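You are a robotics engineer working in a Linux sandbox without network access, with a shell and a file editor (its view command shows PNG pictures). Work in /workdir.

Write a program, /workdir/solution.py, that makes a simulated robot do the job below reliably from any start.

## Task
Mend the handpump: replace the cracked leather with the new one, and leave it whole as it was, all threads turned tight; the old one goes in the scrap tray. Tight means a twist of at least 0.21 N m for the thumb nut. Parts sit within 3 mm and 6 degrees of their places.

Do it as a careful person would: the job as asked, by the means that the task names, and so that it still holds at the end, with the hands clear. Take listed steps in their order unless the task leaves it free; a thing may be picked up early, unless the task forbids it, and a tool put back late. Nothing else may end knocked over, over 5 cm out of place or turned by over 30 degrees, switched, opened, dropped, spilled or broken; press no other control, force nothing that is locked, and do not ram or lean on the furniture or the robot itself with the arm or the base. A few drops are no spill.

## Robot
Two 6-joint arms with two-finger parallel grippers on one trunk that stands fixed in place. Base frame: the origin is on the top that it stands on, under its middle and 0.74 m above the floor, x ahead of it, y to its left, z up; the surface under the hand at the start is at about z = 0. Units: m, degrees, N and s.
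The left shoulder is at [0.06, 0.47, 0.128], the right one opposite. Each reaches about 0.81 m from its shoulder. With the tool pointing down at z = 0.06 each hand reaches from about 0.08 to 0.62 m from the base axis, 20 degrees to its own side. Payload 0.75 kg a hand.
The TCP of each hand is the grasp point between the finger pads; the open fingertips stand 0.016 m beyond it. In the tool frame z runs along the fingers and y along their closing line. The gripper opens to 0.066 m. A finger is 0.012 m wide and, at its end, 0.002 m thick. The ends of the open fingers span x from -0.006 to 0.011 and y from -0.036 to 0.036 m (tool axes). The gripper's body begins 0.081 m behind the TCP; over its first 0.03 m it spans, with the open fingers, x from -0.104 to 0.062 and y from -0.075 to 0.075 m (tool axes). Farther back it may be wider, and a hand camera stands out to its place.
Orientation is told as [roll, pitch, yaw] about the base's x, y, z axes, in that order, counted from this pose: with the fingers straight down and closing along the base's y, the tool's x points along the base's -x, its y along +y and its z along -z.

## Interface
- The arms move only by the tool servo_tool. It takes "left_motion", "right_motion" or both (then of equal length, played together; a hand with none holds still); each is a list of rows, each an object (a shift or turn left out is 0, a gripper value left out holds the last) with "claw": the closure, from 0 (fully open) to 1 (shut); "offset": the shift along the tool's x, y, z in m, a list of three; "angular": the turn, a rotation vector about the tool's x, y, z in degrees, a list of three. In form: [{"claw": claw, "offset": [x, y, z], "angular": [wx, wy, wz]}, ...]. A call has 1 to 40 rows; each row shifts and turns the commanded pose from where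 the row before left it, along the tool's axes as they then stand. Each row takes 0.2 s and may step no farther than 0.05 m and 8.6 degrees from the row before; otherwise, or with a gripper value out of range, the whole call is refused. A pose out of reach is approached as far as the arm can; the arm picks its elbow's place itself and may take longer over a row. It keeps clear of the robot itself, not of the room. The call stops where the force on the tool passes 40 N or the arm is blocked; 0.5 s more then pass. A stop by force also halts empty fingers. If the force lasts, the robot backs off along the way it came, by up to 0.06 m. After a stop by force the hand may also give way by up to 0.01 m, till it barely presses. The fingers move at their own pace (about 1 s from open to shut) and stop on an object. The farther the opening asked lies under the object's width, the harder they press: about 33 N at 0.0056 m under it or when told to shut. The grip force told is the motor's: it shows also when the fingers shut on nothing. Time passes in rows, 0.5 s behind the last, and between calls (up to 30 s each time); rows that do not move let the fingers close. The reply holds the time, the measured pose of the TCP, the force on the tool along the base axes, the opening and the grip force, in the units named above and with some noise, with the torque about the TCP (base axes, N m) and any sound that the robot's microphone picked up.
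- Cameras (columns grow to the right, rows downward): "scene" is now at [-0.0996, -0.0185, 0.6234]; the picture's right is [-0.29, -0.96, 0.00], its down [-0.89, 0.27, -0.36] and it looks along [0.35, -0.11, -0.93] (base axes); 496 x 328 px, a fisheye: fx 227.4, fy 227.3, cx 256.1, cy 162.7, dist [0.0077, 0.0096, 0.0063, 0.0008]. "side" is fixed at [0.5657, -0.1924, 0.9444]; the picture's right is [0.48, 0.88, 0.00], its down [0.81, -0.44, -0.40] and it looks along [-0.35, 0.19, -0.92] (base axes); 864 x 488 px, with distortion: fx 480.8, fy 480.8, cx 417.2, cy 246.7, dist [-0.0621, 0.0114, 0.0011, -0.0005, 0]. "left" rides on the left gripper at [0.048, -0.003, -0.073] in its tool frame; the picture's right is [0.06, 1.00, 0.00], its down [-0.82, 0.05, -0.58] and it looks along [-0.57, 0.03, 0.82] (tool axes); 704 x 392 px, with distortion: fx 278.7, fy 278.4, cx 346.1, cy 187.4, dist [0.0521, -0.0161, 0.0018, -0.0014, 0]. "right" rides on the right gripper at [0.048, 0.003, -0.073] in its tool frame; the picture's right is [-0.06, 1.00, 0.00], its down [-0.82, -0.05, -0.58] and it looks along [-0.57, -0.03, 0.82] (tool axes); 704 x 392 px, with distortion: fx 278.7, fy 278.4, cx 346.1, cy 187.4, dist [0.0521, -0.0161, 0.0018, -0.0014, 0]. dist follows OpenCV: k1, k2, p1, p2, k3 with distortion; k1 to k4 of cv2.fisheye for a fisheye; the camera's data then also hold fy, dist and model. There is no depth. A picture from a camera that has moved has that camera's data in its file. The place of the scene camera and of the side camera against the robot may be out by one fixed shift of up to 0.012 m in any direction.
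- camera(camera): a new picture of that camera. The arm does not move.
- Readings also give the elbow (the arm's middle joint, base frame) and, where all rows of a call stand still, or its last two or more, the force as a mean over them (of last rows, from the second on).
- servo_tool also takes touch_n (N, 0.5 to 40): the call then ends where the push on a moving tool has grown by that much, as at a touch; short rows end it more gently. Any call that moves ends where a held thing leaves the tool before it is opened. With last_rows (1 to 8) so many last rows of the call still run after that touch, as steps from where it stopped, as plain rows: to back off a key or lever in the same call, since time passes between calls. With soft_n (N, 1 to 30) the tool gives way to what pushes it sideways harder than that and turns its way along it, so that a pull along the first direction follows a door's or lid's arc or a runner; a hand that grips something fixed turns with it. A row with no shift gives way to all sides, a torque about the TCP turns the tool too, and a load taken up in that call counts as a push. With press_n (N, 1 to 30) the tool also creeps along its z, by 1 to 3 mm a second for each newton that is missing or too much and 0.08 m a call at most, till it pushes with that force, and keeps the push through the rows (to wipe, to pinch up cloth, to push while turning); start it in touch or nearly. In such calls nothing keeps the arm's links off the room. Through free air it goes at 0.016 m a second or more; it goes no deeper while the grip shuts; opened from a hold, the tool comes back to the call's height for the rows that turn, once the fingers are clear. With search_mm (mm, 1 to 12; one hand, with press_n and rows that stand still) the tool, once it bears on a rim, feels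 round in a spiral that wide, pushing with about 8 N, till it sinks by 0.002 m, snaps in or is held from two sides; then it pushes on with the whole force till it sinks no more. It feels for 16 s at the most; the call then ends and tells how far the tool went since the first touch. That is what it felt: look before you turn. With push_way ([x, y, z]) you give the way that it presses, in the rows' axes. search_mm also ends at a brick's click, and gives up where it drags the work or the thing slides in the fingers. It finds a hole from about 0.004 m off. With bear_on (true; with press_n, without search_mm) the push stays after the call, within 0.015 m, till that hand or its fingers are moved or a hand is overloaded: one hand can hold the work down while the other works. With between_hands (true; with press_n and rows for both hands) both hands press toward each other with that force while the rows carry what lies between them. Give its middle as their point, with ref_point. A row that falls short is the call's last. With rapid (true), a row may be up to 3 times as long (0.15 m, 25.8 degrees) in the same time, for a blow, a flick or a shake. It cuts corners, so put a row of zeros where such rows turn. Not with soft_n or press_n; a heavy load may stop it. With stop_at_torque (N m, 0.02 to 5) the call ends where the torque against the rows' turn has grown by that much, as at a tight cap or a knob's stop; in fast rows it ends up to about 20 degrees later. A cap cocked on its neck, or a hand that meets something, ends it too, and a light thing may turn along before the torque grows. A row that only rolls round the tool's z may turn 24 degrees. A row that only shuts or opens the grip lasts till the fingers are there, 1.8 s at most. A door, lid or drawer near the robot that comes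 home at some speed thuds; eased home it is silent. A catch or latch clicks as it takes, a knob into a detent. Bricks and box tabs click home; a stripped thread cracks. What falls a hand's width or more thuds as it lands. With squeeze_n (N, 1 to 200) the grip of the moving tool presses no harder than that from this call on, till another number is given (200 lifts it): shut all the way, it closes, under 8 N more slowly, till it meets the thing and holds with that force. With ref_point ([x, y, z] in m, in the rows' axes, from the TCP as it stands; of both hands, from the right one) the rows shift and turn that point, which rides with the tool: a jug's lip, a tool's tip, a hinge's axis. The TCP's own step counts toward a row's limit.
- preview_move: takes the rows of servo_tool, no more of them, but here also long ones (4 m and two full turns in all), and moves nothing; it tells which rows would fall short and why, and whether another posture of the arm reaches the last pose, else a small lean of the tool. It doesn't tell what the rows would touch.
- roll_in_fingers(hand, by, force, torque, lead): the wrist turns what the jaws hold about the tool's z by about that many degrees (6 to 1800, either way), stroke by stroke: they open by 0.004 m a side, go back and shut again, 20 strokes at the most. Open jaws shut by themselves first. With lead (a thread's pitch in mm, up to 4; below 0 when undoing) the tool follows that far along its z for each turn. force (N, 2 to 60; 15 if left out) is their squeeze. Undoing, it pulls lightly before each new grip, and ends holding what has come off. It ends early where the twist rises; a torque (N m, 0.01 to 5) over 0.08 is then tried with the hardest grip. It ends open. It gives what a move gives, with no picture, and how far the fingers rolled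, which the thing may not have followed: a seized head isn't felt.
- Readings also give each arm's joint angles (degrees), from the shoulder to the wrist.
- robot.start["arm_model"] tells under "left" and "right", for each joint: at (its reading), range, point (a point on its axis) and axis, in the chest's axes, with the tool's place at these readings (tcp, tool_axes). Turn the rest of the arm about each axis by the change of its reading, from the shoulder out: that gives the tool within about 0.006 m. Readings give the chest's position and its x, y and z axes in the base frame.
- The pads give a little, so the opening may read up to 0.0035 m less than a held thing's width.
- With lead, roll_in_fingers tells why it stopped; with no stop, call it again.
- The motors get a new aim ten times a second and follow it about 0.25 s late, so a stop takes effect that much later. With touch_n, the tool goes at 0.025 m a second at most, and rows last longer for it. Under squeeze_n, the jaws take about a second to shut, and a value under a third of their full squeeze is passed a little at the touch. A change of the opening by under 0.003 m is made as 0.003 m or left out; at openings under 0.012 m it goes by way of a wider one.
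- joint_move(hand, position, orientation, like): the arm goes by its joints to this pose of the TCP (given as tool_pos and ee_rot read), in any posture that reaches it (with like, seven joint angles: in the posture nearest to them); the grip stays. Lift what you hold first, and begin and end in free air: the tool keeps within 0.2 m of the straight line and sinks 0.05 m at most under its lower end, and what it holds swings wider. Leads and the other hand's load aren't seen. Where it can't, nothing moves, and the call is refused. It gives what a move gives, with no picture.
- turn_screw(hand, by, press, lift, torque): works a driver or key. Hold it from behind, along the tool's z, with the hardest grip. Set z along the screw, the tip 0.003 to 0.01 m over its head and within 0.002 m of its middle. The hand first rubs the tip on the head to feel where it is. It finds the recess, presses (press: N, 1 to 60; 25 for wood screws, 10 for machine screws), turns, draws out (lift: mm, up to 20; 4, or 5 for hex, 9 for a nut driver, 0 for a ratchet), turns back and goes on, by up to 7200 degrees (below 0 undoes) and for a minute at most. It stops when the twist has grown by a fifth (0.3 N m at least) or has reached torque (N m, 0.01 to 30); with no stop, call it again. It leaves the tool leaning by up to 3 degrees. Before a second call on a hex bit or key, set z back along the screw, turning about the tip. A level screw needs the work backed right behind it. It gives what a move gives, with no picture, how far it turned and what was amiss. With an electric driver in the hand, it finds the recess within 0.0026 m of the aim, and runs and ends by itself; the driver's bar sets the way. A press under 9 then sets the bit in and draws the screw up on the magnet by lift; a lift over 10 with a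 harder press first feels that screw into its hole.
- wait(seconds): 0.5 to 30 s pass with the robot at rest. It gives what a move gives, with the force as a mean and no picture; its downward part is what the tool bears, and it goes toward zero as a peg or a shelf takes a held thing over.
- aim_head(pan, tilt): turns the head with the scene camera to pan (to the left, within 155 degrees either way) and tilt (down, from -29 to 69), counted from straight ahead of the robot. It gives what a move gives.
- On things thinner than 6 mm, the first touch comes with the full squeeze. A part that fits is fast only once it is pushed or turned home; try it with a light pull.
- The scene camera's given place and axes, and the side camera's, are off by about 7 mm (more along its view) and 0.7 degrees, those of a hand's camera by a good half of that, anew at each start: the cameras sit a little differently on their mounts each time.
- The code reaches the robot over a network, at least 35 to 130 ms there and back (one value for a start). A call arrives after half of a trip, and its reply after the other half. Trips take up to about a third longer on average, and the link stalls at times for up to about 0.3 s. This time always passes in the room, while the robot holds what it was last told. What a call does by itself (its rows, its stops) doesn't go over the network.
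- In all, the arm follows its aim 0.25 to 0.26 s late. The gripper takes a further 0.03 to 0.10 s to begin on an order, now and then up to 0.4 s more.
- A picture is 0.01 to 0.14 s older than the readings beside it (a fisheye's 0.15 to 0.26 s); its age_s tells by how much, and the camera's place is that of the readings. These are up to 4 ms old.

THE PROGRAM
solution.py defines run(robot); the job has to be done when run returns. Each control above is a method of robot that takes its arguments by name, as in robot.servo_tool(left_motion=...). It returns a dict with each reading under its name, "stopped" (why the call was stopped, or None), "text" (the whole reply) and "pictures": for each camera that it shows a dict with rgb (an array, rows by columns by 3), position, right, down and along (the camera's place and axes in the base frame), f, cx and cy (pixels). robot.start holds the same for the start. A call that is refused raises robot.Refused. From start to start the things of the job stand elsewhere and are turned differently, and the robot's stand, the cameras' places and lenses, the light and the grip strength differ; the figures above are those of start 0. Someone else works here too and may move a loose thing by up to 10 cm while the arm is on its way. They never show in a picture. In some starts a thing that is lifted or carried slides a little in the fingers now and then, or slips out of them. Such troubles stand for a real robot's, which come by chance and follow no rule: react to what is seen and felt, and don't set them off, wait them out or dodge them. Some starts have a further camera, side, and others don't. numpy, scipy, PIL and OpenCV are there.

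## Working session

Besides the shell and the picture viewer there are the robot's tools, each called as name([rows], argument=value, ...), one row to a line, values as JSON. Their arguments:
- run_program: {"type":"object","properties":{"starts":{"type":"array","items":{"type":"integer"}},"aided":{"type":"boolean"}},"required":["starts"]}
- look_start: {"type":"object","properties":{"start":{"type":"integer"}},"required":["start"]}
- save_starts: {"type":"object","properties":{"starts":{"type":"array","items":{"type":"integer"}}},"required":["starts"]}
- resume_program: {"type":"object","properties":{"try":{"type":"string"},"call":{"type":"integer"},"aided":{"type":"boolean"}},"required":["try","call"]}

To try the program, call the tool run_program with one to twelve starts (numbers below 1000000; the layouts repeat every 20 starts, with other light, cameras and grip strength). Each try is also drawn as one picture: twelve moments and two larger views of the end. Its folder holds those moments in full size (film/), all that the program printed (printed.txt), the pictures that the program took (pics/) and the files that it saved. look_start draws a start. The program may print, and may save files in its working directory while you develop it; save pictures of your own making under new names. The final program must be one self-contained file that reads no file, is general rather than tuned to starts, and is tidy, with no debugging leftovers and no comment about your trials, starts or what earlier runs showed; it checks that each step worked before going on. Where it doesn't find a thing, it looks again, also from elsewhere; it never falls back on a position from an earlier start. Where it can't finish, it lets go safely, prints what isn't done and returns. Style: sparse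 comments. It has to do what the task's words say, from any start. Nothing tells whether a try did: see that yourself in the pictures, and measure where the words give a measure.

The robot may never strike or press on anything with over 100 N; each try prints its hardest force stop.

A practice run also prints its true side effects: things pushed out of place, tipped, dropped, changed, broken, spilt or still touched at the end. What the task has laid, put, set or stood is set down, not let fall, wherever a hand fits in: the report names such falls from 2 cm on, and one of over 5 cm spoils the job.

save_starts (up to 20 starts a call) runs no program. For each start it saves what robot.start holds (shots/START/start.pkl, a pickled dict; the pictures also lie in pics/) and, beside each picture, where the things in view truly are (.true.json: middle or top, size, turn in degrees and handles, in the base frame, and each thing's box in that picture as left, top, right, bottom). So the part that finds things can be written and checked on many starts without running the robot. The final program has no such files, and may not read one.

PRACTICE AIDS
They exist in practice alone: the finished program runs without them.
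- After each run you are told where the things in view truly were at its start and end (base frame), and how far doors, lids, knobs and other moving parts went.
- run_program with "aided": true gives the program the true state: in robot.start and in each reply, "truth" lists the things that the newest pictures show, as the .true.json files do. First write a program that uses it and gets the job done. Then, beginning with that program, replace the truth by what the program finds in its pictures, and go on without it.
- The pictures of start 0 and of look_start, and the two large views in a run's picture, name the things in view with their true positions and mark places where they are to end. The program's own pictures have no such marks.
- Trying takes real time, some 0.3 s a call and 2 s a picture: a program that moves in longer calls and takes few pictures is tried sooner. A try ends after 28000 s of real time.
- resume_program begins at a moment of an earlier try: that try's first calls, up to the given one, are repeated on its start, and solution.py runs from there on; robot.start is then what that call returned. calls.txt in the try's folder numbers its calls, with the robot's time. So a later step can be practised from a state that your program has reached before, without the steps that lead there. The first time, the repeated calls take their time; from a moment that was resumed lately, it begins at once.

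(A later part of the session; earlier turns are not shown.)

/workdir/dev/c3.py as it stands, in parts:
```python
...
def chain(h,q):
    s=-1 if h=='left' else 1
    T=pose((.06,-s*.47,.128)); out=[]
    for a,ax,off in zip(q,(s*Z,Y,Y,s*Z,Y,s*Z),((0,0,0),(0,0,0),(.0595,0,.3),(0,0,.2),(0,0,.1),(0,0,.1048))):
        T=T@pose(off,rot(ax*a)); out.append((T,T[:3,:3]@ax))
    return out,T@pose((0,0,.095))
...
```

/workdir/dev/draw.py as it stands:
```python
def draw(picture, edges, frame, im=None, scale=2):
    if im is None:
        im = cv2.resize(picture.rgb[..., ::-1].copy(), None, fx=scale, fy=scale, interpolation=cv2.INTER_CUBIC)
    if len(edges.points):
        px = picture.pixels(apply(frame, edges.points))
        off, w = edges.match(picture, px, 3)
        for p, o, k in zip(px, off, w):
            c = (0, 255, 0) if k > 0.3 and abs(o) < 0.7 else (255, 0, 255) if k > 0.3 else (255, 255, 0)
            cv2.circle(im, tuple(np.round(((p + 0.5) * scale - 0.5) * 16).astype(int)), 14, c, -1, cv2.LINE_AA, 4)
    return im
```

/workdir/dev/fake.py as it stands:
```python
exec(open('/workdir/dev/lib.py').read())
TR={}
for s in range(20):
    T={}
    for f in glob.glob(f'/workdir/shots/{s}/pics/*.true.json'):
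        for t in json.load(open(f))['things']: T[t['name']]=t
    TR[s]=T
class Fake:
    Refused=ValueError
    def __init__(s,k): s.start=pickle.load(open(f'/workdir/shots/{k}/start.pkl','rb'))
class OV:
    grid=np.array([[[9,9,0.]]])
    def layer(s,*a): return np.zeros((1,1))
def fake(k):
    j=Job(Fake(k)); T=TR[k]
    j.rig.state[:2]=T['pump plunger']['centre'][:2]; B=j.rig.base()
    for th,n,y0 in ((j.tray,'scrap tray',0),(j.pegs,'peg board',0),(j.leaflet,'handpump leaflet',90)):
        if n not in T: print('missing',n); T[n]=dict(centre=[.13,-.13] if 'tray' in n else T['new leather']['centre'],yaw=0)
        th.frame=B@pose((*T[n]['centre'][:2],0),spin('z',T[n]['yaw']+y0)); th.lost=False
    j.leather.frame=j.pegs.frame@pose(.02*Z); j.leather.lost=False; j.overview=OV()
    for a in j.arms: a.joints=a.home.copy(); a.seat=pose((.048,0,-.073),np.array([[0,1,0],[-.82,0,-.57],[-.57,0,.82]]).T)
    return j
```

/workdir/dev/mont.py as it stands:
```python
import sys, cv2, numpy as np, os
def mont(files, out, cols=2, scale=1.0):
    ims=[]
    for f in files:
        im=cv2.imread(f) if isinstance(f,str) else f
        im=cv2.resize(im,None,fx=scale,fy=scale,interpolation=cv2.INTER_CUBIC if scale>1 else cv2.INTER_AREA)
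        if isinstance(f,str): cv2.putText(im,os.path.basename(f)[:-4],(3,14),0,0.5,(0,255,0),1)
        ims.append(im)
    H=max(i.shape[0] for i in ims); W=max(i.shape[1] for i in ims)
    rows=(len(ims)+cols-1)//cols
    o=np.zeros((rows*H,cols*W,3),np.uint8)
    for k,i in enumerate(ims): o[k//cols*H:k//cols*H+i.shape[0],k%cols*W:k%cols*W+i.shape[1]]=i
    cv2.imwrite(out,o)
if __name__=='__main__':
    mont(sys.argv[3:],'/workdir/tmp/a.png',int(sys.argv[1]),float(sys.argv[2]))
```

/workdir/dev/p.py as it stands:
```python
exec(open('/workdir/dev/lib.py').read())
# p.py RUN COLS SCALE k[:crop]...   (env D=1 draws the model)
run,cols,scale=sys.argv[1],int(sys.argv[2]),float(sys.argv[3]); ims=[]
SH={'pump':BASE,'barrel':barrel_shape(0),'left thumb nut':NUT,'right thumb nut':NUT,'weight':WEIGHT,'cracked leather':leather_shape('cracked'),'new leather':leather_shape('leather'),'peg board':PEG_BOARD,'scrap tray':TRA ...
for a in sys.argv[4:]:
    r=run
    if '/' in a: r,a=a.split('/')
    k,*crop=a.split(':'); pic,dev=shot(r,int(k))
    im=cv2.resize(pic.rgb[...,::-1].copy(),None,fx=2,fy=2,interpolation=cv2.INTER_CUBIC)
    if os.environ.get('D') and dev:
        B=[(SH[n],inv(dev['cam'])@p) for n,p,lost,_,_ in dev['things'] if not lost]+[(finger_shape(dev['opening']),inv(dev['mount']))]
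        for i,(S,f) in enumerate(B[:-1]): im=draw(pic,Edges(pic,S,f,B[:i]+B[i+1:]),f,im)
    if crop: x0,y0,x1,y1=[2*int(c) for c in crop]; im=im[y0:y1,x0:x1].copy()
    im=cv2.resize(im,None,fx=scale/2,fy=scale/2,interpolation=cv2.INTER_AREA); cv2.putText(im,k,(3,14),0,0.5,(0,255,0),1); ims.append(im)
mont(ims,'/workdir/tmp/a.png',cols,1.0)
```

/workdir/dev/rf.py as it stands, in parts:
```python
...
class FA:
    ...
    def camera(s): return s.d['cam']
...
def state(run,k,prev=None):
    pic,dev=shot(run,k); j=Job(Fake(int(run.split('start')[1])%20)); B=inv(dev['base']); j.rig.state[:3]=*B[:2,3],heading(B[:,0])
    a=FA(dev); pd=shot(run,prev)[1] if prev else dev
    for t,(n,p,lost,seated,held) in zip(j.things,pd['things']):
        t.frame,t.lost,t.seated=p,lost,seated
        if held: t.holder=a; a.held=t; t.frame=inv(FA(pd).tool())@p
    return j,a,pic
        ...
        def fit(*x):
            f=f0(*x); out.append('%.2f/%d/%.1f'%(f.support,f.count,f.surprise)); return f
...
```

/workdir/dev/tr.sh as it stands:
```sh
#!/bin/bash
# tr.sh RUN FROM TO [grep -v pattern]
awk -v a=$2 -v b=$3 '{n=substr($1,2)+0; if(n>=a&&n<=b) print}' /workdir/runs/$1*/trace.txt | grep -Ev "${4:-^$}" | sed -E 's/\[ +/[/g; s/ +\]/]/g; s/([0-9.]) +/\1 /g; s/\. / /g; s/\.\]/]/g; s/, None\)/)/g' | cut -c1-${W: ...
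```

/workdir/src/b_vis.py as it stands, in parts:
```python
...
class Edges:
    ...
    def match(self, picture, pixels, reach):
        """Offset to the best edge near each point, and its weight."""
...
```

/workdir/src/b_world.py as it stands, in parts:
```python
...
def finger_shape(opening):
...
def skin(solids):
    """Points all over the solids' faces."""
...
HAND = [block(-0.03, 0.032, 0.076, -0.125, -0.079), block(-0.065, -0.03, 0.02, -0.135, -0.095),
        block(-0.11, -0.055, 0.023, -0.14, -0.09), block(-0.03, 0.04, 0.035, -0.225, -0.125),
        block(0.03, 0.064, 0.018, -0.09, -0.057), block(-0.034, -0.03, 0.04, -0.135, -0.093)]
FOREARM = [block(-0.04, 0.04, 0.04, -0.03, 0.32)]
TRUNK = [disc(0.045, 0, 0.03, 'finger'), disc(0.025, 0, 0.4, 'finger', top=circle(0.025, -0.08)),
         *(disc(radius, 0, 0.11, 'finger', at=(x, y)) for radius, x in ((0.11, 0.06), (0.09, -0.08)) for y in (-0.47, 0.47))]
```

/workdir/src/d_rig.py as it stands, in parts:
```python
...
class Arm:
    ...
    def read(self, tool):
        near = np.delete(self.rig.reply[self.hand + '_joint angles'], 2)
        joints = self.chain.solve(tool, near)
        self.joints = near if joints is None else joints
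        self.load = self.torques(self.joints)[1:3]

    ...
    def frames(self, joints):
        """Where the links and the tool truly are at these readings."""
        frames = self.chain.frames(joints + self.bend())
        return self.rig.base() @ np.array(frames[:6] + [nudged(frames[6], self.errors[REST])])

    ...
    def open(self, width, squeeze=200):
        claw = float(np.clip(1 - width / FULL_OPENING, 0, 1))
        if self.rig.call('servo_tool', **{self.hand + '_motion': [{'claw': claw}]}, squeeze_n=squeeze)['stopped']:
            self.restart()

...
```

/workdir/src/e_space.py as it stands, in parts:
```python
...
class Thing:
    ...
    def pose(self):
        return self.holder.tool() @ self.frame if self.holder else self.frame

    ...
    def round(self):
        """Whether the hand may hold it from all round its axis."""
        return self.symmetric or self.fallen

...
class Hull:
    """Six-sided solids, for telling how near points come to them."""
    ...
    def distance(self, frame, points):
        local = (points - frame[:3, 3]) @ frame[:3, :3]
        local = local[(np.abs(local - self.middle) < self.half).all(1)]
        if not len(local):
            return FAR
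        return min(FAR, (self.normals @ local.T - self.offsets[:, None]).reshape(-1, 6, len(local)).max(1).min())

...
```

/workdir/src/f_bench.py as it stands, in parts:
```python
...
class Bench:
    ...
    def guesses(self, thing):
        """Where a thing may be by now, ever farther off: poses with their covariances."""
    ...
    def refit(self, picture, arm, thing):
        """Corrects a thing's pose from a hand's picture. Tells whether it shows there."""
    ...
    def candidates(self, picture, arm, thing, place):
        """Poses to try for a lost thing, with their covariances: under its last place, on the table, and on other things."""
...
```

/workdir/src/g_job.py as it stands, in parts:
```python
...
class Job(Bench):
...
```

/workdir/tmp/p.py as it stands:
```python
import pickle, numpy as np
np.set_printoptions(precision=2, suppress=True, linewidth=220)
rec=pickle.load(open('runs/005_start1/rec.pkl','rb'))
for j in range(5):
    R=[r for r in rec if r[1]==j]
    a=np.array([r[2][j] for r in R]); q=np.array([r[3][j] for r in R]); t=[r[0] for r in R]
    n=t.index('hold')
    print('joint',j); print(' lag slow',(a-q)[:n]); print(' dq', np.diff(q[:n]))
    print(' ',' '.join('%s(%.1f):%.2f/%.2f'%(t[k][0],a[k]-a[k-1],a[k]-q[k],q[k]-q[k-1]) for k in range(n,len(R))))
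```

View /workdir/runs/036_start219/film.png

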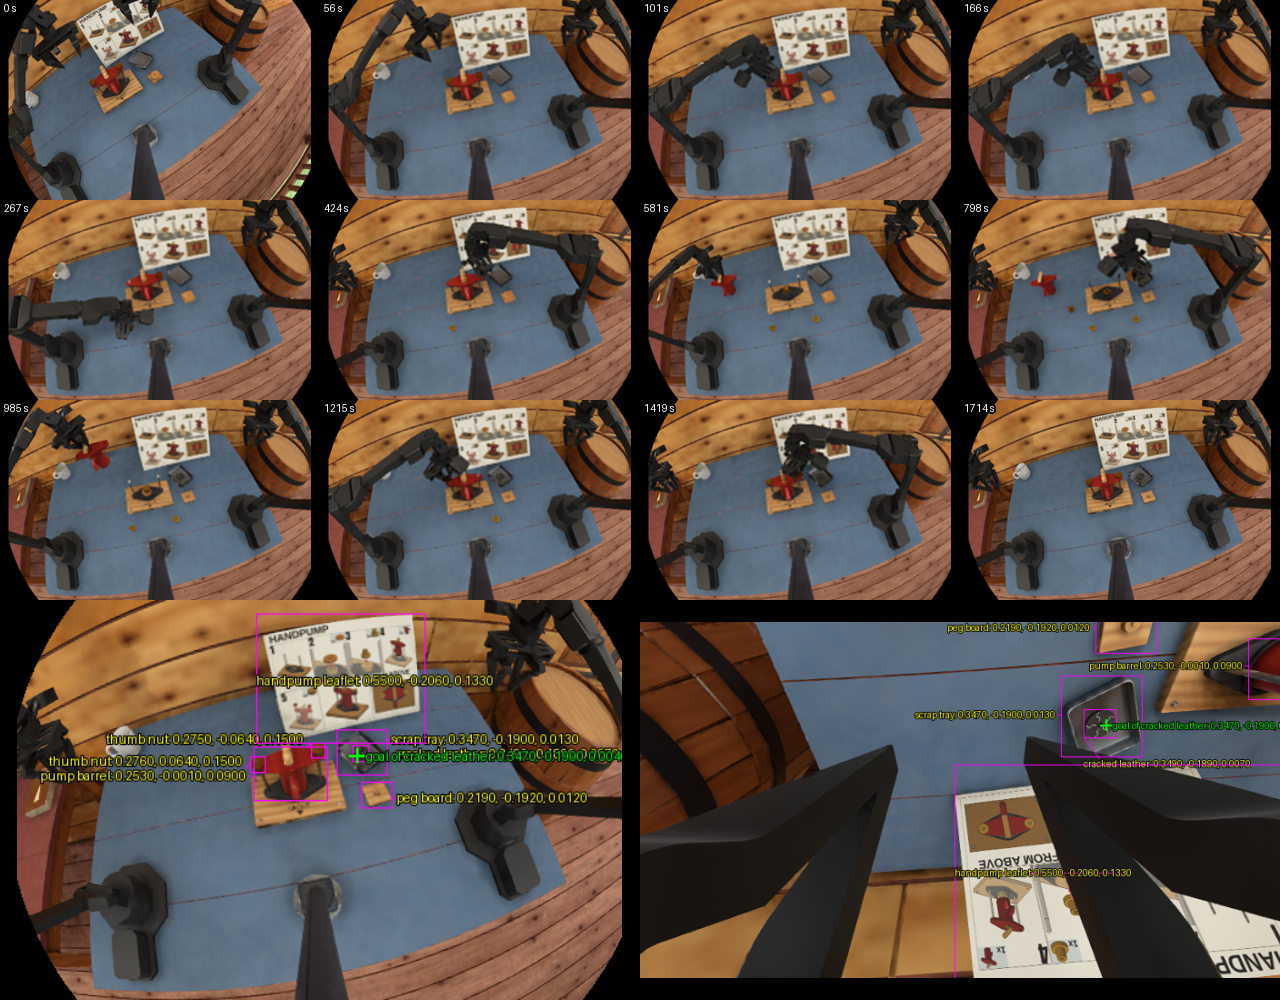

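```bash
cd /workdir && python3 dev/p.py 036_start219 3 1.0 674:150:100:550:380 685:150:100:550:380 713:150:100:550:380 736:150:100:550:380 751:150:100:550:380 759:150:100:550:380 2>&1 | tail -3;  W=170 dev/tr.sh 036_start219 660 686 'settle|open 0.046|learn'
```

```text
                                  ~~~~^^^^^^^^^^
  File "<string>", line 53, in shot
IndexError: list index out of range
#662 fit left thumb nut s0.75 n78 u0.2 d [0.2 0 0.3 -0 -0 0.1] at [-154.3 99.3 0.4] tilt 0.0 
#665 open 0 F[-0.5, 2.4, 0.0] T[-0.11, -0.01, -0.05] w29.0 g33
#672 !! servo_tool stopped in row 5 (left hand): the held thing left the tool; the commanded pose is now the measured one
#672 push h/lag/side/F -30.2/-0.2/0.6/-5 -25.3/-0.3/0.6/-7 -19.7/0.3/0.9/-5 -14.1/0.6/0.1/-5 -7.7/1.4/0.5/-5 -1.8/0.8/0.2/-6
#672 TROUBLE the left thumb nut slipped out of the fingers
#672 TROUBLE the left thumb nut slipped out of the fingers
#672 carry left thumb nut [0 64 150] 0.009000000000000015 t=1128
#672 seek left thumb nut t=1128
#672 scan left thumb nut  1 t=1128
#674 drive left 2 [-191.7 92.4 223.5] miss [-0.4 -0.5 0] q [88 4 86 -2 89 88] bias [0.01 -0.16 0.09 -0.01] drag [1.15 0.38]
#675 open 0.066 F[0.1, -1.8, -2.7] T[-0.11, -0.05, -0.03] w65.8 g0
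#676 fit left thumb nut s0.00 n0 u0.0 d [0 0 0 0 0 0] at [-154.3 99.3 40.3] tilt 0.0 
#676 fit left thumb nut s0.00 n0 u0.0 d [-0 -0 -0 0 -0 0] at [-154.4 99.3 28.3] tilt 0.0 
#676 fit left thumb nut s0.00 n0 u0.0 d [0 0 0 0 0 0] at [-154.3 99.3 16.3] tilt 0.0 
#676 fit left thumb nut s0.00 n0 u0.0 d [0 0 0 0 0 0] at [-154.3 99.3 4.3] tilt 0.0 
#676 fit left thumb nut s0.70 n24 u0.3 d [-1 -0.4 -0.2 0 0 0.9] at [-158.4 59.9 -0.2] tilt 0.0 
#676 fit left thumb nut s0.56 n20 u0.5 d [-0.7 -1.4 -0.4 1.9 1.3 0.3] at [-153.4 54.1 5.2] tilt 39.8 
#676 fit left thumb nut s0.46 n16 u0.6 d [-1.5 1.4 -0.3 1.2 -1.2 0.4] at [-159 52 5.2] tilt 40.8 
#676 fit left thumb nut s0.49 n17 u0.3 d [-0.8 0.3 -0 0.4 -0.7 -0.4] at [-153.3 65.3 5.5] tilt 42.8 
#676 fit left thumb nut s0.28 n4 u0.4 d [1.5 -0.4 0.4 -0.1 1.2 -0.2] at [-168.8 60 15.2] tilt 88.8 
#676 fit left thumb nut s0.33 n11 u0.2 d [0 0.2 -0.2 0.1 1.2 -0.8] at [-150.4 60.4 14.6] tilt 88.8 
#676 fit left thumb nut s0.26 n10 u0.2 d [0.2 0.6 -0 0.4 -1.2 0.4] at [-31.3 14.5 168.2] tilt 1.3 
#676 fit left thumb nut s0.37 n6 u0.7 d [-1.9 -1.4 -2 0.1 0.6 -2.4] at [-55.4 17.2 181] tilt 89.4 
#676 fit left thumb nut s0.23 n4 u1.0 d [1.9 -1.3 3.1 1.2 -2.1 -2.2] at [-50.3 12.3 186.1] tilt 87.6 
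#676 fit left thumb nut s0.22 n3 u0.1 d [-0.1 -0 -0.1 0.4 -0.2 0.3] at [-48.7 10 182.9] tilt 89.6 
#676 fit left thumb nut s0.21 n8 u1.3 d [2.7 5.7 1.2 0 0.1 -1.9] at [-40.9 14.3 184.3] tilt 90.0 
#676 fit left thumb nut s0.24 n9 u1.3 d [2.7 -1.5 4.2 3.6 2 -0.2] at [-36 8.4 187.2] tilt 85.9 
#676 fit left thumb nut s0.21 n9 u1.1 d [2.2 -2.5 3.4 1.4 2.3 1.7] at [-32.8 11 186.4] tilt 87.3 
#676 fit left thumb nut s0.20 n8 u0.2 d [-0.2 -0.5 -0.6 0.1 -0.6 0.9] at [-33.9 17.9 182.4] tilt 89.4 
#676 fit left thumb nut s0.18 n7 u0.4 d [-0.4 0.4 -0.6 -0 -0.1 -3.1] at [-35.3 23.8 182.4] tilt 89.9 
#676 fit left thumb nut s0.21 n3 u0.8 d [-1.9 -3.2 -0.6 0.6 -0.4 1.9] at [-40.4 23.8 182.4] tilt 89.3 
#676 fit left thumb nut s0.30 n5 u0.2 d [0.3 -0.2 0.5 0.8 0.2 -0.7] at [-43.2 28.2 183.6] tilt 89.2 
#676 fit left thumb nut s0.38 n6 u0.7 d [-1.7 -1.1 -1.6 1.5 0.9 -2.2] at [-50.1 26 181.4] tilt 88.3 
#676 fit left thumb nut s0.55 n8 u0.7 d [-2.1 -1.3 -1.9 0.9 1.2 -2.5] at [-54.1 22.3 181.1] tilt 88.5 
#676 fit left thumb nut s0.35 n6 u0.5 d [-1.1 -0.8 -1 -1.5 0.7 2.2] at [-49.4 17.1 172.8] tilt 42.8 
#676 fit left thumb nut s0.28 n7 u0.4 d [-0.9 -0.3 -0.9 1.4 -1.1 -0.9] at [-48.3 14.2 172.9] tilt 40.4 
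#676 fit left thumb nut s0.38 n9 u0.8 d [1.9 1.6 1.8 1.7 0.9 -2.6] at [-43.2 13.6 175.6] tilt 41.1 
#676 fit left thumb nut s0.28 n11 u0.6 d [-1.3 -1 -0.7 1.5 -2.2 3.1] at [-42.9 10 173.1] tilt 40.7 
#676 fit left thumb nut s0.28 n11 u0.9 d [-2.2 -3.2 -1 1.5 -0.8 2.4] at [-40.5 8.7 172.8] tilt 41.1 
#676 fit left thumb nut s0.26 n10 u0.7 d [-1.5 -2.5 -1.2 0.3 -0.8 1.5] at [-37.3 11.8 172.6] tilt 42.6 
#676 fit left thumb nut s0.23 n9 u0.5 d [1.5 0.9 1.2 0.2 1.3 -0.2] at [-33.3 18.6 174.9] tilt 40.8 
#676 fit left thumb nut s0.23 n9 u0.7 d [-0.2 -2.4 0.5 1 2.2 3.5] at [-35.9 18.7 174.2] tilt 40.7 
#676 fit left thumb nut s0.26 n7 u2.2 d [0.1 -6.2 3.4 7.9 5.1 10.9] at [-38 17.3 177.2] tilt 47.6 
#676 fit left thumb nut s0.62 n18 u2.2 d [0 -8.3 4.5 7.6 -0 -0] at [-41.5 16.1 178.3] tilt 49.6 
#676 fit left thumb nut s0.34 n5 u0.9 d [-1 -4.2 0.8 0.2 0 0] at [-45.8 19.4 174.6] tilt 42.2 
#676 fit left thumb nut s0.30 n5 u1.1 d [-3.2 -1.6 -3.4 1.1 -0.8 -2.4] at [-50.5 19.6 170.4] tilt 41.9 
#676 fit left thumb nut s0.23 n7 u0.4 d [-0.9 -1.6 -0.3 0.8 -1.6 -0.3] at [-12.5 64.7 61.8] tilt 1.8 
#676 fit left thumb nut s0.08 n1 u0.0 d [-0 -0 -0 -0 0 0] at [-28.5 67.2 77] tilt 90.0 
#676 fit left thumb nut s0.15 n2 u0.1 d [-0.4 -0.1 -0.3 -0 0 -0.1] at [-27.6 62.1 76.7] tilt 90.0 
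#676 fit left thumb nut s0.11 n1 u0.2 d [-0.7 -0.8 -0.4 0.1 0 -0.2] at [-24.3 57.8 76.6] tilt 89.9 
#676 fit left thumb nut s0.51 n12 u1.0 d [-0.4 -3.8 -0 0.4 -0 -6.1] at [-19.1 53.4 77] tilt 89.6 
#676 fit left thumb nut s0.20 n6 u0.5 d [-1.4 0.7 -0.9 -1.2 -0.7 2.3] at [-15 59.2 76.1] tilt 88.6 
#676 fit left thumb nut s0.17 n5 u0.3 d [0.5 1.2 0.3 -0 0.1 -1.3] at [-9.5 63.3 77.3] tilt 89.9 
#676 fit left thumb nut s0.21 n7 u0.6 d [1.6 -0.5 1.3 0 2.5 0.2] at [-7 66.5 78.3] tilt 87.5 
#676 fit left thumb nut s0.20 n6 u0.3 d [0.2 -0.8 0.2 -0.5 0.6 2] at [-9.7 71.2 77.2] tilt 89.2 
#676 fit left thumb nut s0.19 n5 u0.4 d [1.1 1.7 0.6 -0.6 0.4 -0.7] at [-12.4 77.3 77.6] tilt 89.2 
#676 fit left thumb nut s0.38 n4 u0.5 d [0.3 1.8 0 -0.4 -0.1 -3.6] at [-18.2 78.9 77] tilt 89.6 
#676 fit left thumb nut s0.12 n1 u0.2 d [0.4 -0.9 0.4 0.2 0.1 -0.1] at [-22.9 74.8 77.4] tilt 89.8 
#676 fit left thumb nut s0.21 n2 u0.2 d [0 -1.1 0.1 0 0.1 -0.5] at [-27 71.1 77.1] tilt 89.9 
#676 fit left thumb nut s0.40 n8 u1.1 d [4.3 -0.1 3 0.4 0.2 -0.5] at [-19.8 67 70.7] tilt 42.2 
#676 fit left thumb nut s0.19 n4 u0.2 d [-0.4 -0.2 -0.3 0.9 -0.2 -0.9] at [-23.7 63.5 67.5] tilt 41.4 
#676 fit left thumb nut s0.16 n4 u0.6 d [1.4 2.4 0.8 -1.7 0.7 0.5] at [-19.4 63.7 68.5] tilt 43.8 
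#676 fit left thumb nut s0.25 n8 u0.9 d [-0 -4.4 0.4 2.7 -0.3 0.3] at [-17.5 55.9 68.1] tilt 39.3 
#676 fit left thumb nut s0.14 n4 u0.4 d [-0.6 1.2 -0.5 -1.4 -0.6 -0.4] at [-14.8 62.4 67.2] tilt 43.5 
#676 fit left thumb nut s0.15 n5 u0.4 d [-0.6 -1.7 -0.3 1.1 -0.6 1.4] at [-12.3 61.9 67.5] tilt 42.0 
#676 fit left thumb nut s0.22 n7 u0.3 d [-1 -0.1 -0.6 0 -1 -0.1] at [-11.7 66.8 67.1] tilt 43.0 
#676 fit left thumb nut s0.20 n6 u0.5 d [1.8 1.3 0.9 -0.5 1.4 0.2] at [-9.7 71.6 68.7] tilt 40.5 
#676 fit left thumb nut s0.23 n7 u0.6 d [1.1 2.2 0.5 -1.7 1.1 0.3] at [-12.9 74.9 68.3] tilt 40.0 
#676 fit left thumb nut s0.18 n6 u0.6 d [1.1 1.9 0.6 -2.3 0.2 0.3] at [-16.2 75.6 68.4] tilt 39.7 
#676 fit left thumb nut s0.15 n4 u0.4 d [0.8 1.1 0.4 -1 0.6 1.5] at [-19.8 74 68.1] tilt 41.4 
#676 fit left thumb nut s0.18 n3 u0.1 d [-0.2 0 -0.1 -0.2 -0.6 -0.2] at [-23.4 70.5 67.6] tilt 41.4 
#676 plan [0 64 150] ('left', 'lean 0', array([0.,  64., 150]))
#676 take left thumb nut left [0 0 21] t=1134
#679 drive left 2 [-159.5 58.5 56.6] miss [1.1 1.2 -0.8] q [83 18 99 -2 62 85] bias [0.02 -0.09 0.09 0.01] drag [1.16 0.42]
#680 fit left thumb nut s0.31 n23 u0.3 d [-0.1 -0.5 -0.5 0 -0 -0] at [-158.4 59.4 -0.8] tilt 0.0 
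#680 fit left thumb nut s0.67 n51 u1.6 d [0.8 -0.6 -4.7 0 0.1 -2.3] at [-157.6 59.3 -4.9] tilt 0.1 
#683 fit left thumb nut s0.62 n56 u0.3 d [0.2 -0.1 -0.5 0 -0 -0] at [-157.4 59.2 -5.4] tilt 0.0 
#683 fit left thumb nut s0.62 n56 u0.2 d [0.2 -0.1 -0.5 0.1 -0.1 -0.2] at [-157.4 59.2 -5.4] tilt 0.1 
#685 fit left thumb nut s0.52 n53 u0.1 d [-0.1 -0.1 0.1 -0 -0 -0.1] at [-157.5 59.1 -5.3] tilt 0.0 
#685 fit left thumb nut s0.53 n55 u0.2 d [-0.1 -0.1 0.1 -0 -0 -1.5] at [-157.5 59.1 -5.3] tilt 0.0 
```

```bash
cd /workdir && grep -n "def shot" -A12 dev/lib.py | head -30; python3 dev/p.py 036_start219 3 1.0 680:150:100:550:380 685:150:100:550:380 713:150:100:550:380 736:150:100:550:380 751:150:100:550:380 759:150:100:550:380 2>&1 | tail -3
```

```text
49:def shot(run,k):
50-    """picture of call k (1-based) with dev data"""
51-    d=glob.glob(f'/workdir/runs/{run}*/')[0]
52-    if d not in _L: _L[d]=pickle.load(open(d+'log.pkl','rb'))
53-    L=_L[d]; r=L[k-1][2]; cam,p=list(r['pictures'].items())[0]
54-    n=sum(1 for x in L[:k] if x[0]=='camera')
55-    f=sorted(x for x in glob.glob(d+'pics/*.png') if not os.path.basename(x).startswith('000'))
56-    f.sort(key=lambda x:int(os.path.basename(x).split('_')[0]))
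57-    return Picture({**p,'rgb':cv2.imread(f[n-1])[...,::-1]}),r.get('dev')
58-_L={}
```

View /workdir/tmp/a.png

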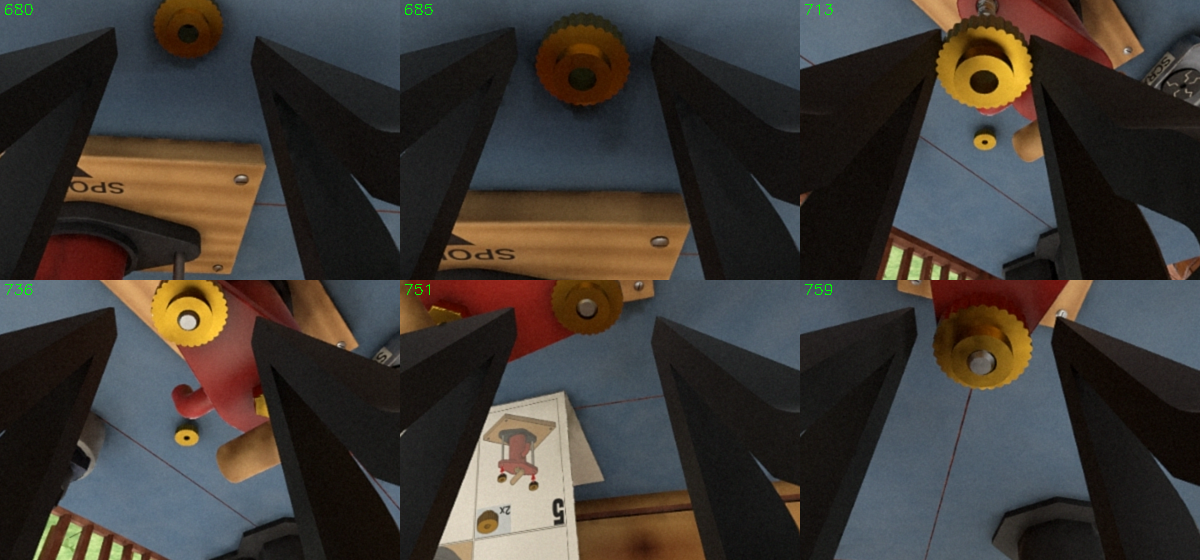

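```bash
cd /workdir && cat dev/t11.py; cat dev/t10.py; sed -n 1,48p dev/lib.py
```

```text
# t11.py PART N RUNS...: upright against flipped on approach pictures of loose nuts
__name__='x'
import re
exec(open('/workdir/dev/rf.py').read())
part,N=int(sys.argv[1]),int(sys.argv[2]); cases=[]
for pat in sys.argv[3:]:
  for d in sorted(glob.glob(f'/workdir/runs/{pat}*/')):
    run=d.split('/')[-2]; T=open(d+'trace.txt').read().split('\n'); cur=None
    for l in T:
        m=re.match(r'#(\d+) +take (.*?nut) ',l)
        if m: cur=m.group(2); cases.append([])
        if re.match(r'#\d+ +(carry|put|seek|open 0 )',l): cur=None
        m=re.match(r'#(\d+) +fit (.*?) s\d.* at \[(.*?)\] tilt (\S+)',l)
        if m and m.group(2)==cur and float(m.group(3).split()[2])<25 and float(m.group(4))<8 and (run,int(m.group(1)),cur) not in cases[-1]: cases[-1].append((run,int(m.group(1)),cur))
for case in [c for c in cases if c][part::N]:
  out=[]
  for run,k,name in case[:3]:
    j,a,pic=state(run,k); t=[t for t in j.things if t.name==name][0]; t.lost=False; f0=t.resting(); cov=spread((3,3,2),(.7,.7,2))
    F=[j.fit(pic,a.camera(),a,t,f,cov) for f in (f0,f0@pose(NUT_HEIGHT*Z,DOWN))]
    out.append(' '.join('%.2f/%d'%(f.merit,f.count) for f in F))
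  print(run[-3:],k,'up' if f0[2,2]>0 else 'FLIPPED',' | '.join(out),flush=True)
# t10.py PART N RUNS...: replays the scans for small things
__name__='x'
import re
exec(open('/workdir/dev/rf.py').read())
part,N=int(sys.argv[1]),int(sys.argv[2]); cases=[]
for pat in sys.argv[3:]:
  for d in sorted(glob.glob(f'/workdir/runs/{pat}*/')):
    run=d.split('/')[-2]; T=open(d+'trace.txt').read().split('\n'); L=log(run); cur=None
    if not L[5][2].get('truth') and not any(x[2].get('truth') for x in L[:40]): continue
    for l in T:
        m=re.match(r'#(\d+) +scan (.*?(nut|weight)) ',l)
        if m: cur=m.group(2)
        if re.match(r'#\d+ +(carry|take|put|found)',l): cur=None
        m=re.match(r'#(\d+) +fit (.*?) s\d',l)
        if m and m.group(2)==cur and (run,int(m.group(1)),cur) not in cases and 'dev' in L[int(m.group(1))-1][2]: cases.append((run,int(m.group(1)),cur))
for run,k,name in cases[part::N]:
    j,a,pic=state(run,k); t=[t for t in j.things if t.name==name][0]; L=_L[glob.glob(f'/workdir/runs/{run}*/')[0]]
    c0=[x for r in L[:60] for x in r[2].get('truth',[]) if 'plunger' in x['name']][0]['centre']
    tr=[(np.r_[np.subtract(x['centre'],c0)[:2],x['centre'][2]],x.get('tilt') or 0) for x in L[k-1][2].get('truth',[]) if name.split()[-1] in x['name']]
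    known=[o.frame[:3,3] for o in j.standing(t) if 'nut' in o.name and 'nut' in name]
    tr=[x for x in tr if all(norm((x[0]-p)[:2])>.012 for p in known)]
    cam=a.camera(); ray=cam[:3,:3]@unit(Z-.3*Y); place=cam[:3,3]-ray*cam[2,3]/ray[2] if t.frame[2,3]<.05 else t.frame[:3,3]
    if tr: place=min(tr,key=lambda x:norm(x[0]-place))[0]
    fits=[j.fit(pic,cam,a,t,*g) for g in j.candidates(pic,a,t,place)]; out=[]
    for f in sorted(fits,key=lambda f:-f.merit*f.count):
        if f.merit>(0.36 if f is fits[0] else 0.4) and j.rests(t,f.frame) and len(out)<3:
            mid=apply(f.frame,(0,0,.008 if 'nut' in name else .012)); ang=np.degrees(np.arccos(np.clip(f.frame[2,2],-1,1)))
            v='OK' if any(norm(mid-p)<.008 and abs(ang-ti)<20 for p,ti in tr) else 'stance' if any(norm(mid-p)<.02 for p,ti in tr) else 'FALSE'
            if not out or v!=out[0][:len(v)]: out.append('%s %.2f/%d a%.0f z%.0f'%(v,f.merit,f.count,ang,1e3*mid[2]))
    print(run[:3]+run[-4:],k,name[-3:],'true',[(int(1e3*p[2]),ti) for p,ti in tr],' | '.join(out[:2]) or '-',flush=True)
import sys, pickle, json, time, glob, os
for f in sorted(glob.glob('/workdir/src/[a-z]_*.py')): exec(compile(open(f).read(), f, 'exec'))
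exec(open('/workdir/dev/draw.py').read())
sys.path.insert(0,'/workdir/dev')
from mont import mont
np.set_printoptions(precision=4, suppress=True, linewidth=170)
def log(run): return pickle.load(open(glob.glob(f'/workdir/runs/{run}*/log.pkl')[0],'rb'))
def mm(g): return (np.asarray(g) * ([1e3, 1e3, 1e3, 1, 1, 1] if len(g) == 6 else 1e3)).round(1)
def view(L,k,tag=None):
    r=L[k][2]; return dict(k=k,pic=Picture(list(r['pictures'].values())[0]),cam=r['cam'].copy(),others=[(finger_shape(r['opening']),inv(r['mount']))],tag=tag)
def bundle(views, model, D, free, rounds=(6,4,3,2,2,2), prior=0.004, sg=(3,1)):
    D=dict(D); D0=dict(D); sg=np.sqrt(np.diag(spread(*sg)))
    for reach in rounds:
        n=len(free); H=np.eye(n)/prior**2; g=np.array([(D0[k]-D[k])/prior**2 for k in free]); parts=[]; rs=[]
        for v in views:
            S=model(D,v['tag']); Sd=[model({**D,k:D[k]+1e-4},v['tag']) for k in free]
            e=Edges(v['pic'],S,inv(v['cam']),v['others'],3.0)
            def pts(SS):
                P=np.zeros_like(e.points)
                for k in np.unique(e.rows[:,0]).astype(int):
                    m=e.rows[:,0]==k; P[m]=SS[k].at(e.rows[m,1],e.rows[m,2])
                return P
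            pr=lambda cam,P:(v['pic'].pixels(apply(inv(cam),P))*e.normals).sum(1)
            b=pr(v['cam'],e.points)
            Jd=np.array([(pr(v['cam'],pts(s))-b)/1e-4 for s in Sd]).T
            Jc=np.array([(pr(nudged(v['cam'],a*sg*.01),e.points)-b)/.01 for a in np.eye(6)]).T
            off,w=e.match(v['pic'],v['pic'].pixels(apply(inv(v['cam']),e.points)),reach)
            w=w/(1+(off/(.35*reach))**2)**2; rs.append(off[w>.2]); v['edges']=e
            A=(Jc.T*w)@Jc+np.eye(6); B=(Jc.T*w)@Jd; a=(Jc.T*w)@off
            H+=(Jd.T*w)@Jd-B.T@np.linalg.solve(A,B); g+=(Jd.T*w)@off-B.T@np.linalg.solve(A,a); parts.append((A,B,a))
        dd=np.linalg.solve(H,g)
        for k,x in zip(free,dd): D[k]+=x
        for v,(A,B,a) in zip(views,parts): v['cam']=nudged(v['cam'],np.linalg.solve(A,a-B@dd)*sg)
    print('rms',np.concatenate(rs).std().round(3),len(np.concatenate(rs)))
    sd=np.sqrt(np.diag(np.linalg.inv(H)))
    print(', '.join('%s=%.2f(%.2f)'%(k,D[k]*1e3,s*1e3) for k,s in zip(free,sd)))
    return D
def colours(views, model, D):
    """mean picture colour for each colour pair"""
    out={}
    for v in views:
        S=model(D,v['tag']); px=np.stack(np.meshgrid(np.arange(4,700,3.),np.arange(4,388,3.)),-1).reshape(-1,2)
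        depth,col,which=cast([(S,inv(v['cam']))]+v['others'],v['pic'].rays(px)); c=v['pic'].colour(px[None])[0]
        for key in np.unique(np.c_[which,col],axis=0):
            m=(np.c_[which,col]==key).all(1)
            if 0<=key[0]<len(S): out.setdefault(tuple(key[1:].astype(int).tolist()),[]).append(np.median(c[m],0))
    names={v:k for k,v in COLOURS.items()}
    for k,c in out.items(): print(names[k],k,np.median(c,0).round(),np.std(c,0).round(),len(c))
```

```bash
cd /workdir && cat dev/rf.py; cat > tmp/q11.py <<'E'
__name__='x'
exec(open('/workdir/dev/rf.py').read())
run='036_start219'
for k in (676,680,683,685):
    j,a,pic=state(run,k); t=j.nuts[0]; t.lost=False; t.frame=pose((-.1584,.0599,-.0002)); t.seated=False
    if k==676:
        t.lost=True
        fits=[j.fit(pic,a.camera(),a,t,*g) for g in j.candidates(pic,a,t,np.array([-.154,.099,.04]))]
        print([(round(f.merit,2),f.count,mm(f.frame[:3,3]),round(f.frame[2,2],2)) for f in sorted(fits,key=lambda f:-f.merit*f.count)[:4]]); continue
    print(k,[(round(f.merit,2),f.count,mm(f.frame[:3,3])) for f in [j.fit(pic,a.camera(),a,t,*g) for g in j.guesses(t)]])
    j.refit(pic,a,t); print(t.fallen, mm(t.frame[:3,3]))
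E
python3 tmp/q11.py
```

```text
# rf.py RUN PREV K...: refit the held thing in picture K, starting from its in-hand pose at picture PREV
exec(open('/workdir/dev/fake.py').read())
class FA:
    def __init__(s,dev): s.d=dev; s.opening=dev['opening']; s.held=None; s.hand=dev['hand']
    def camera(s): return s.d['cam']
    def mount(s): return s.d['mount']
    def tool(s): return s.d['cam']@inv(s.d['mount'])
def state(run,k,prev=None):
    pic,dev=shot(run,k); j=Job(Fake(int(run.split('start')[1])%20)); B=inv(dev['base']); j.rig.state[:3]=*B[:2,3],heading(B[:,0])
    a=FA(dev); pd=shot(run,prev)[1] if prev else dev
    for t,(n,p,lost,seated,held) in zip(j.things,pd['things']):
        t.frame,t.lost,t.seated=p,lost,seated
        if held: t.holder=a; a.held=t; t.frame=inv(FA(pd).tool())@p
    return j,a,pic
if __name__=='__main__' and len(sys.argv)>3:
    run,prev=sys.argv[1],int(sys.argv[2])
    for k in map(int,sys.argv[3:]):
        j,a,pic=state(run,k,prev); f0=j.fit; out=[]
        def fit(*x):
            f=f0(*x); out.append('%.2f/%d/%.1f'%(f.support,f.count,f.surprise)); return f
        j.fit=fit; t0=time.time(); r=j.refit(pic,a,a.held); p=a.held.pose
        print(k,a.held.name,r,mm(p[:3,3]),'tilt %.1f'%tilt(p),'stroke',j.stroke,' '.join(out),'%.1fs'%(time.time()-t0))
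[(0.91, 45, array([-157.1,   59.3,   15.8]), np.float64(-1.0)), (0.71, 25, array([-158.2,   59.8,   -1.8]), np.float64(1.0)), (0.67, 24, array([-158.3,   60. ,   -0.3]), np.float64(1.0)), (0.45, 19, array([-21.1,  68.1,  69.6]), np.float64(0.73))]
680 [(0.3, 23, array([-158.6,   59.7,   -0.5])), (0.62, 51, array([-157.6,   59.3,   -4.9])), (0.79, 85, array([-157.2,   59.4,   16.2]))]
True [-157.2   59.4   16.2]
683 [(0.39, 42, array([-157.9,   59.3,   -4.2])), (0.56, 56, array([-157.5,   59.2,   -5.1])), (0.66, 88, array([-157.4,   59.2,   16.5]))]
True [-157.4   59.2   16.5]
685 [(0.4, 49, array([-158. ,   59.1,   -4.5])), (0.48, 55, array([-157.8,   59.1,   -4.8])), (0.61, 91, array([-157.4,   59.1,   16.7]))]
True [-157.4   59.1   16.7]
```

```bash
cd /workdir && grep -l "robot's body" runs/0[23]*/trace.txt | head -20; cat > tmp/q12.py <<'E'
__name__='x'
exec(open('/workdir/dev/rf.py').read())
import re
for d in sorted(glob.glob('/workdir/runs/0[123]*/trace.txt')):
    for l in open(d):
        if "robot's body" in l:
            k=int(l.split()[0][1:]); run=d.split('/')[-2]; r=log(run)[k-1][2]; h='left' if 'left hand' in l else 'right'
            j=Job(Fake(int(run.split('start')[1])%20)); arm=j.arms[h=='right']; q=np.delete(r[h+'_joint angles'],2)
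            fr=arm.chain.frames(q); P=skin(TRUNK[:2])
            print(run,k,h,r[h+'_tool_pos'],r[h+'_ee_rot'],[round(1e3*Hull(s).distance(f,P)) for s,f in ((HAND,fr[6]),(finger_shape(r[h+'_grip_width']),fr[6]),(FOREARM,fr[2]))],l[-45:].strip())
E
python3 tmp/q12.py; cat > tmp/q13.py <<'E'
import glob,re,numpy as np
H=[]
for d in sorted(glob.glob('runs/03[46]_*')):
    cur=None
    for l in open(d+'/trace.txt'):
        m=re.match(r'#\d+ +(tighten|run_down|undo|carry)',l)
        if m: cur=m.group(1)
        m=re.match(r'#(\d+) +fit \w+ thumb nut s(\S+) .* at \[(.*?)\]',l)
        if m and cur=='tighten': H.append((float(m.group(3).split()[2])-142,d[-3:]))
h=np.array([x for x,d in H if d!='219']); print(len(h),np.percentile(h,[0,1,5,50,95,100])); print([round(x,1) for x,d in H if d=='219'])
E
python3 tmp/q13.py
```

```text
runs/037_start153/trace.txt
037_start153 476 left [0.1327, -0.0102, 0.0569] [-1.1, 47.0, 144.5] [0, 16, 9] ot's body; short by 0.008 m and 0.0 degrees)
268 [-1.1   -0.866 -0.5    0.2    1.     2.2  ]
[0.7, 0.7, 0.0, -0.1, -6.4, -6.5, -6.7, -6.6, 0.4, 0.6, 0.0, -6.2, -6.0, -5.8]
```

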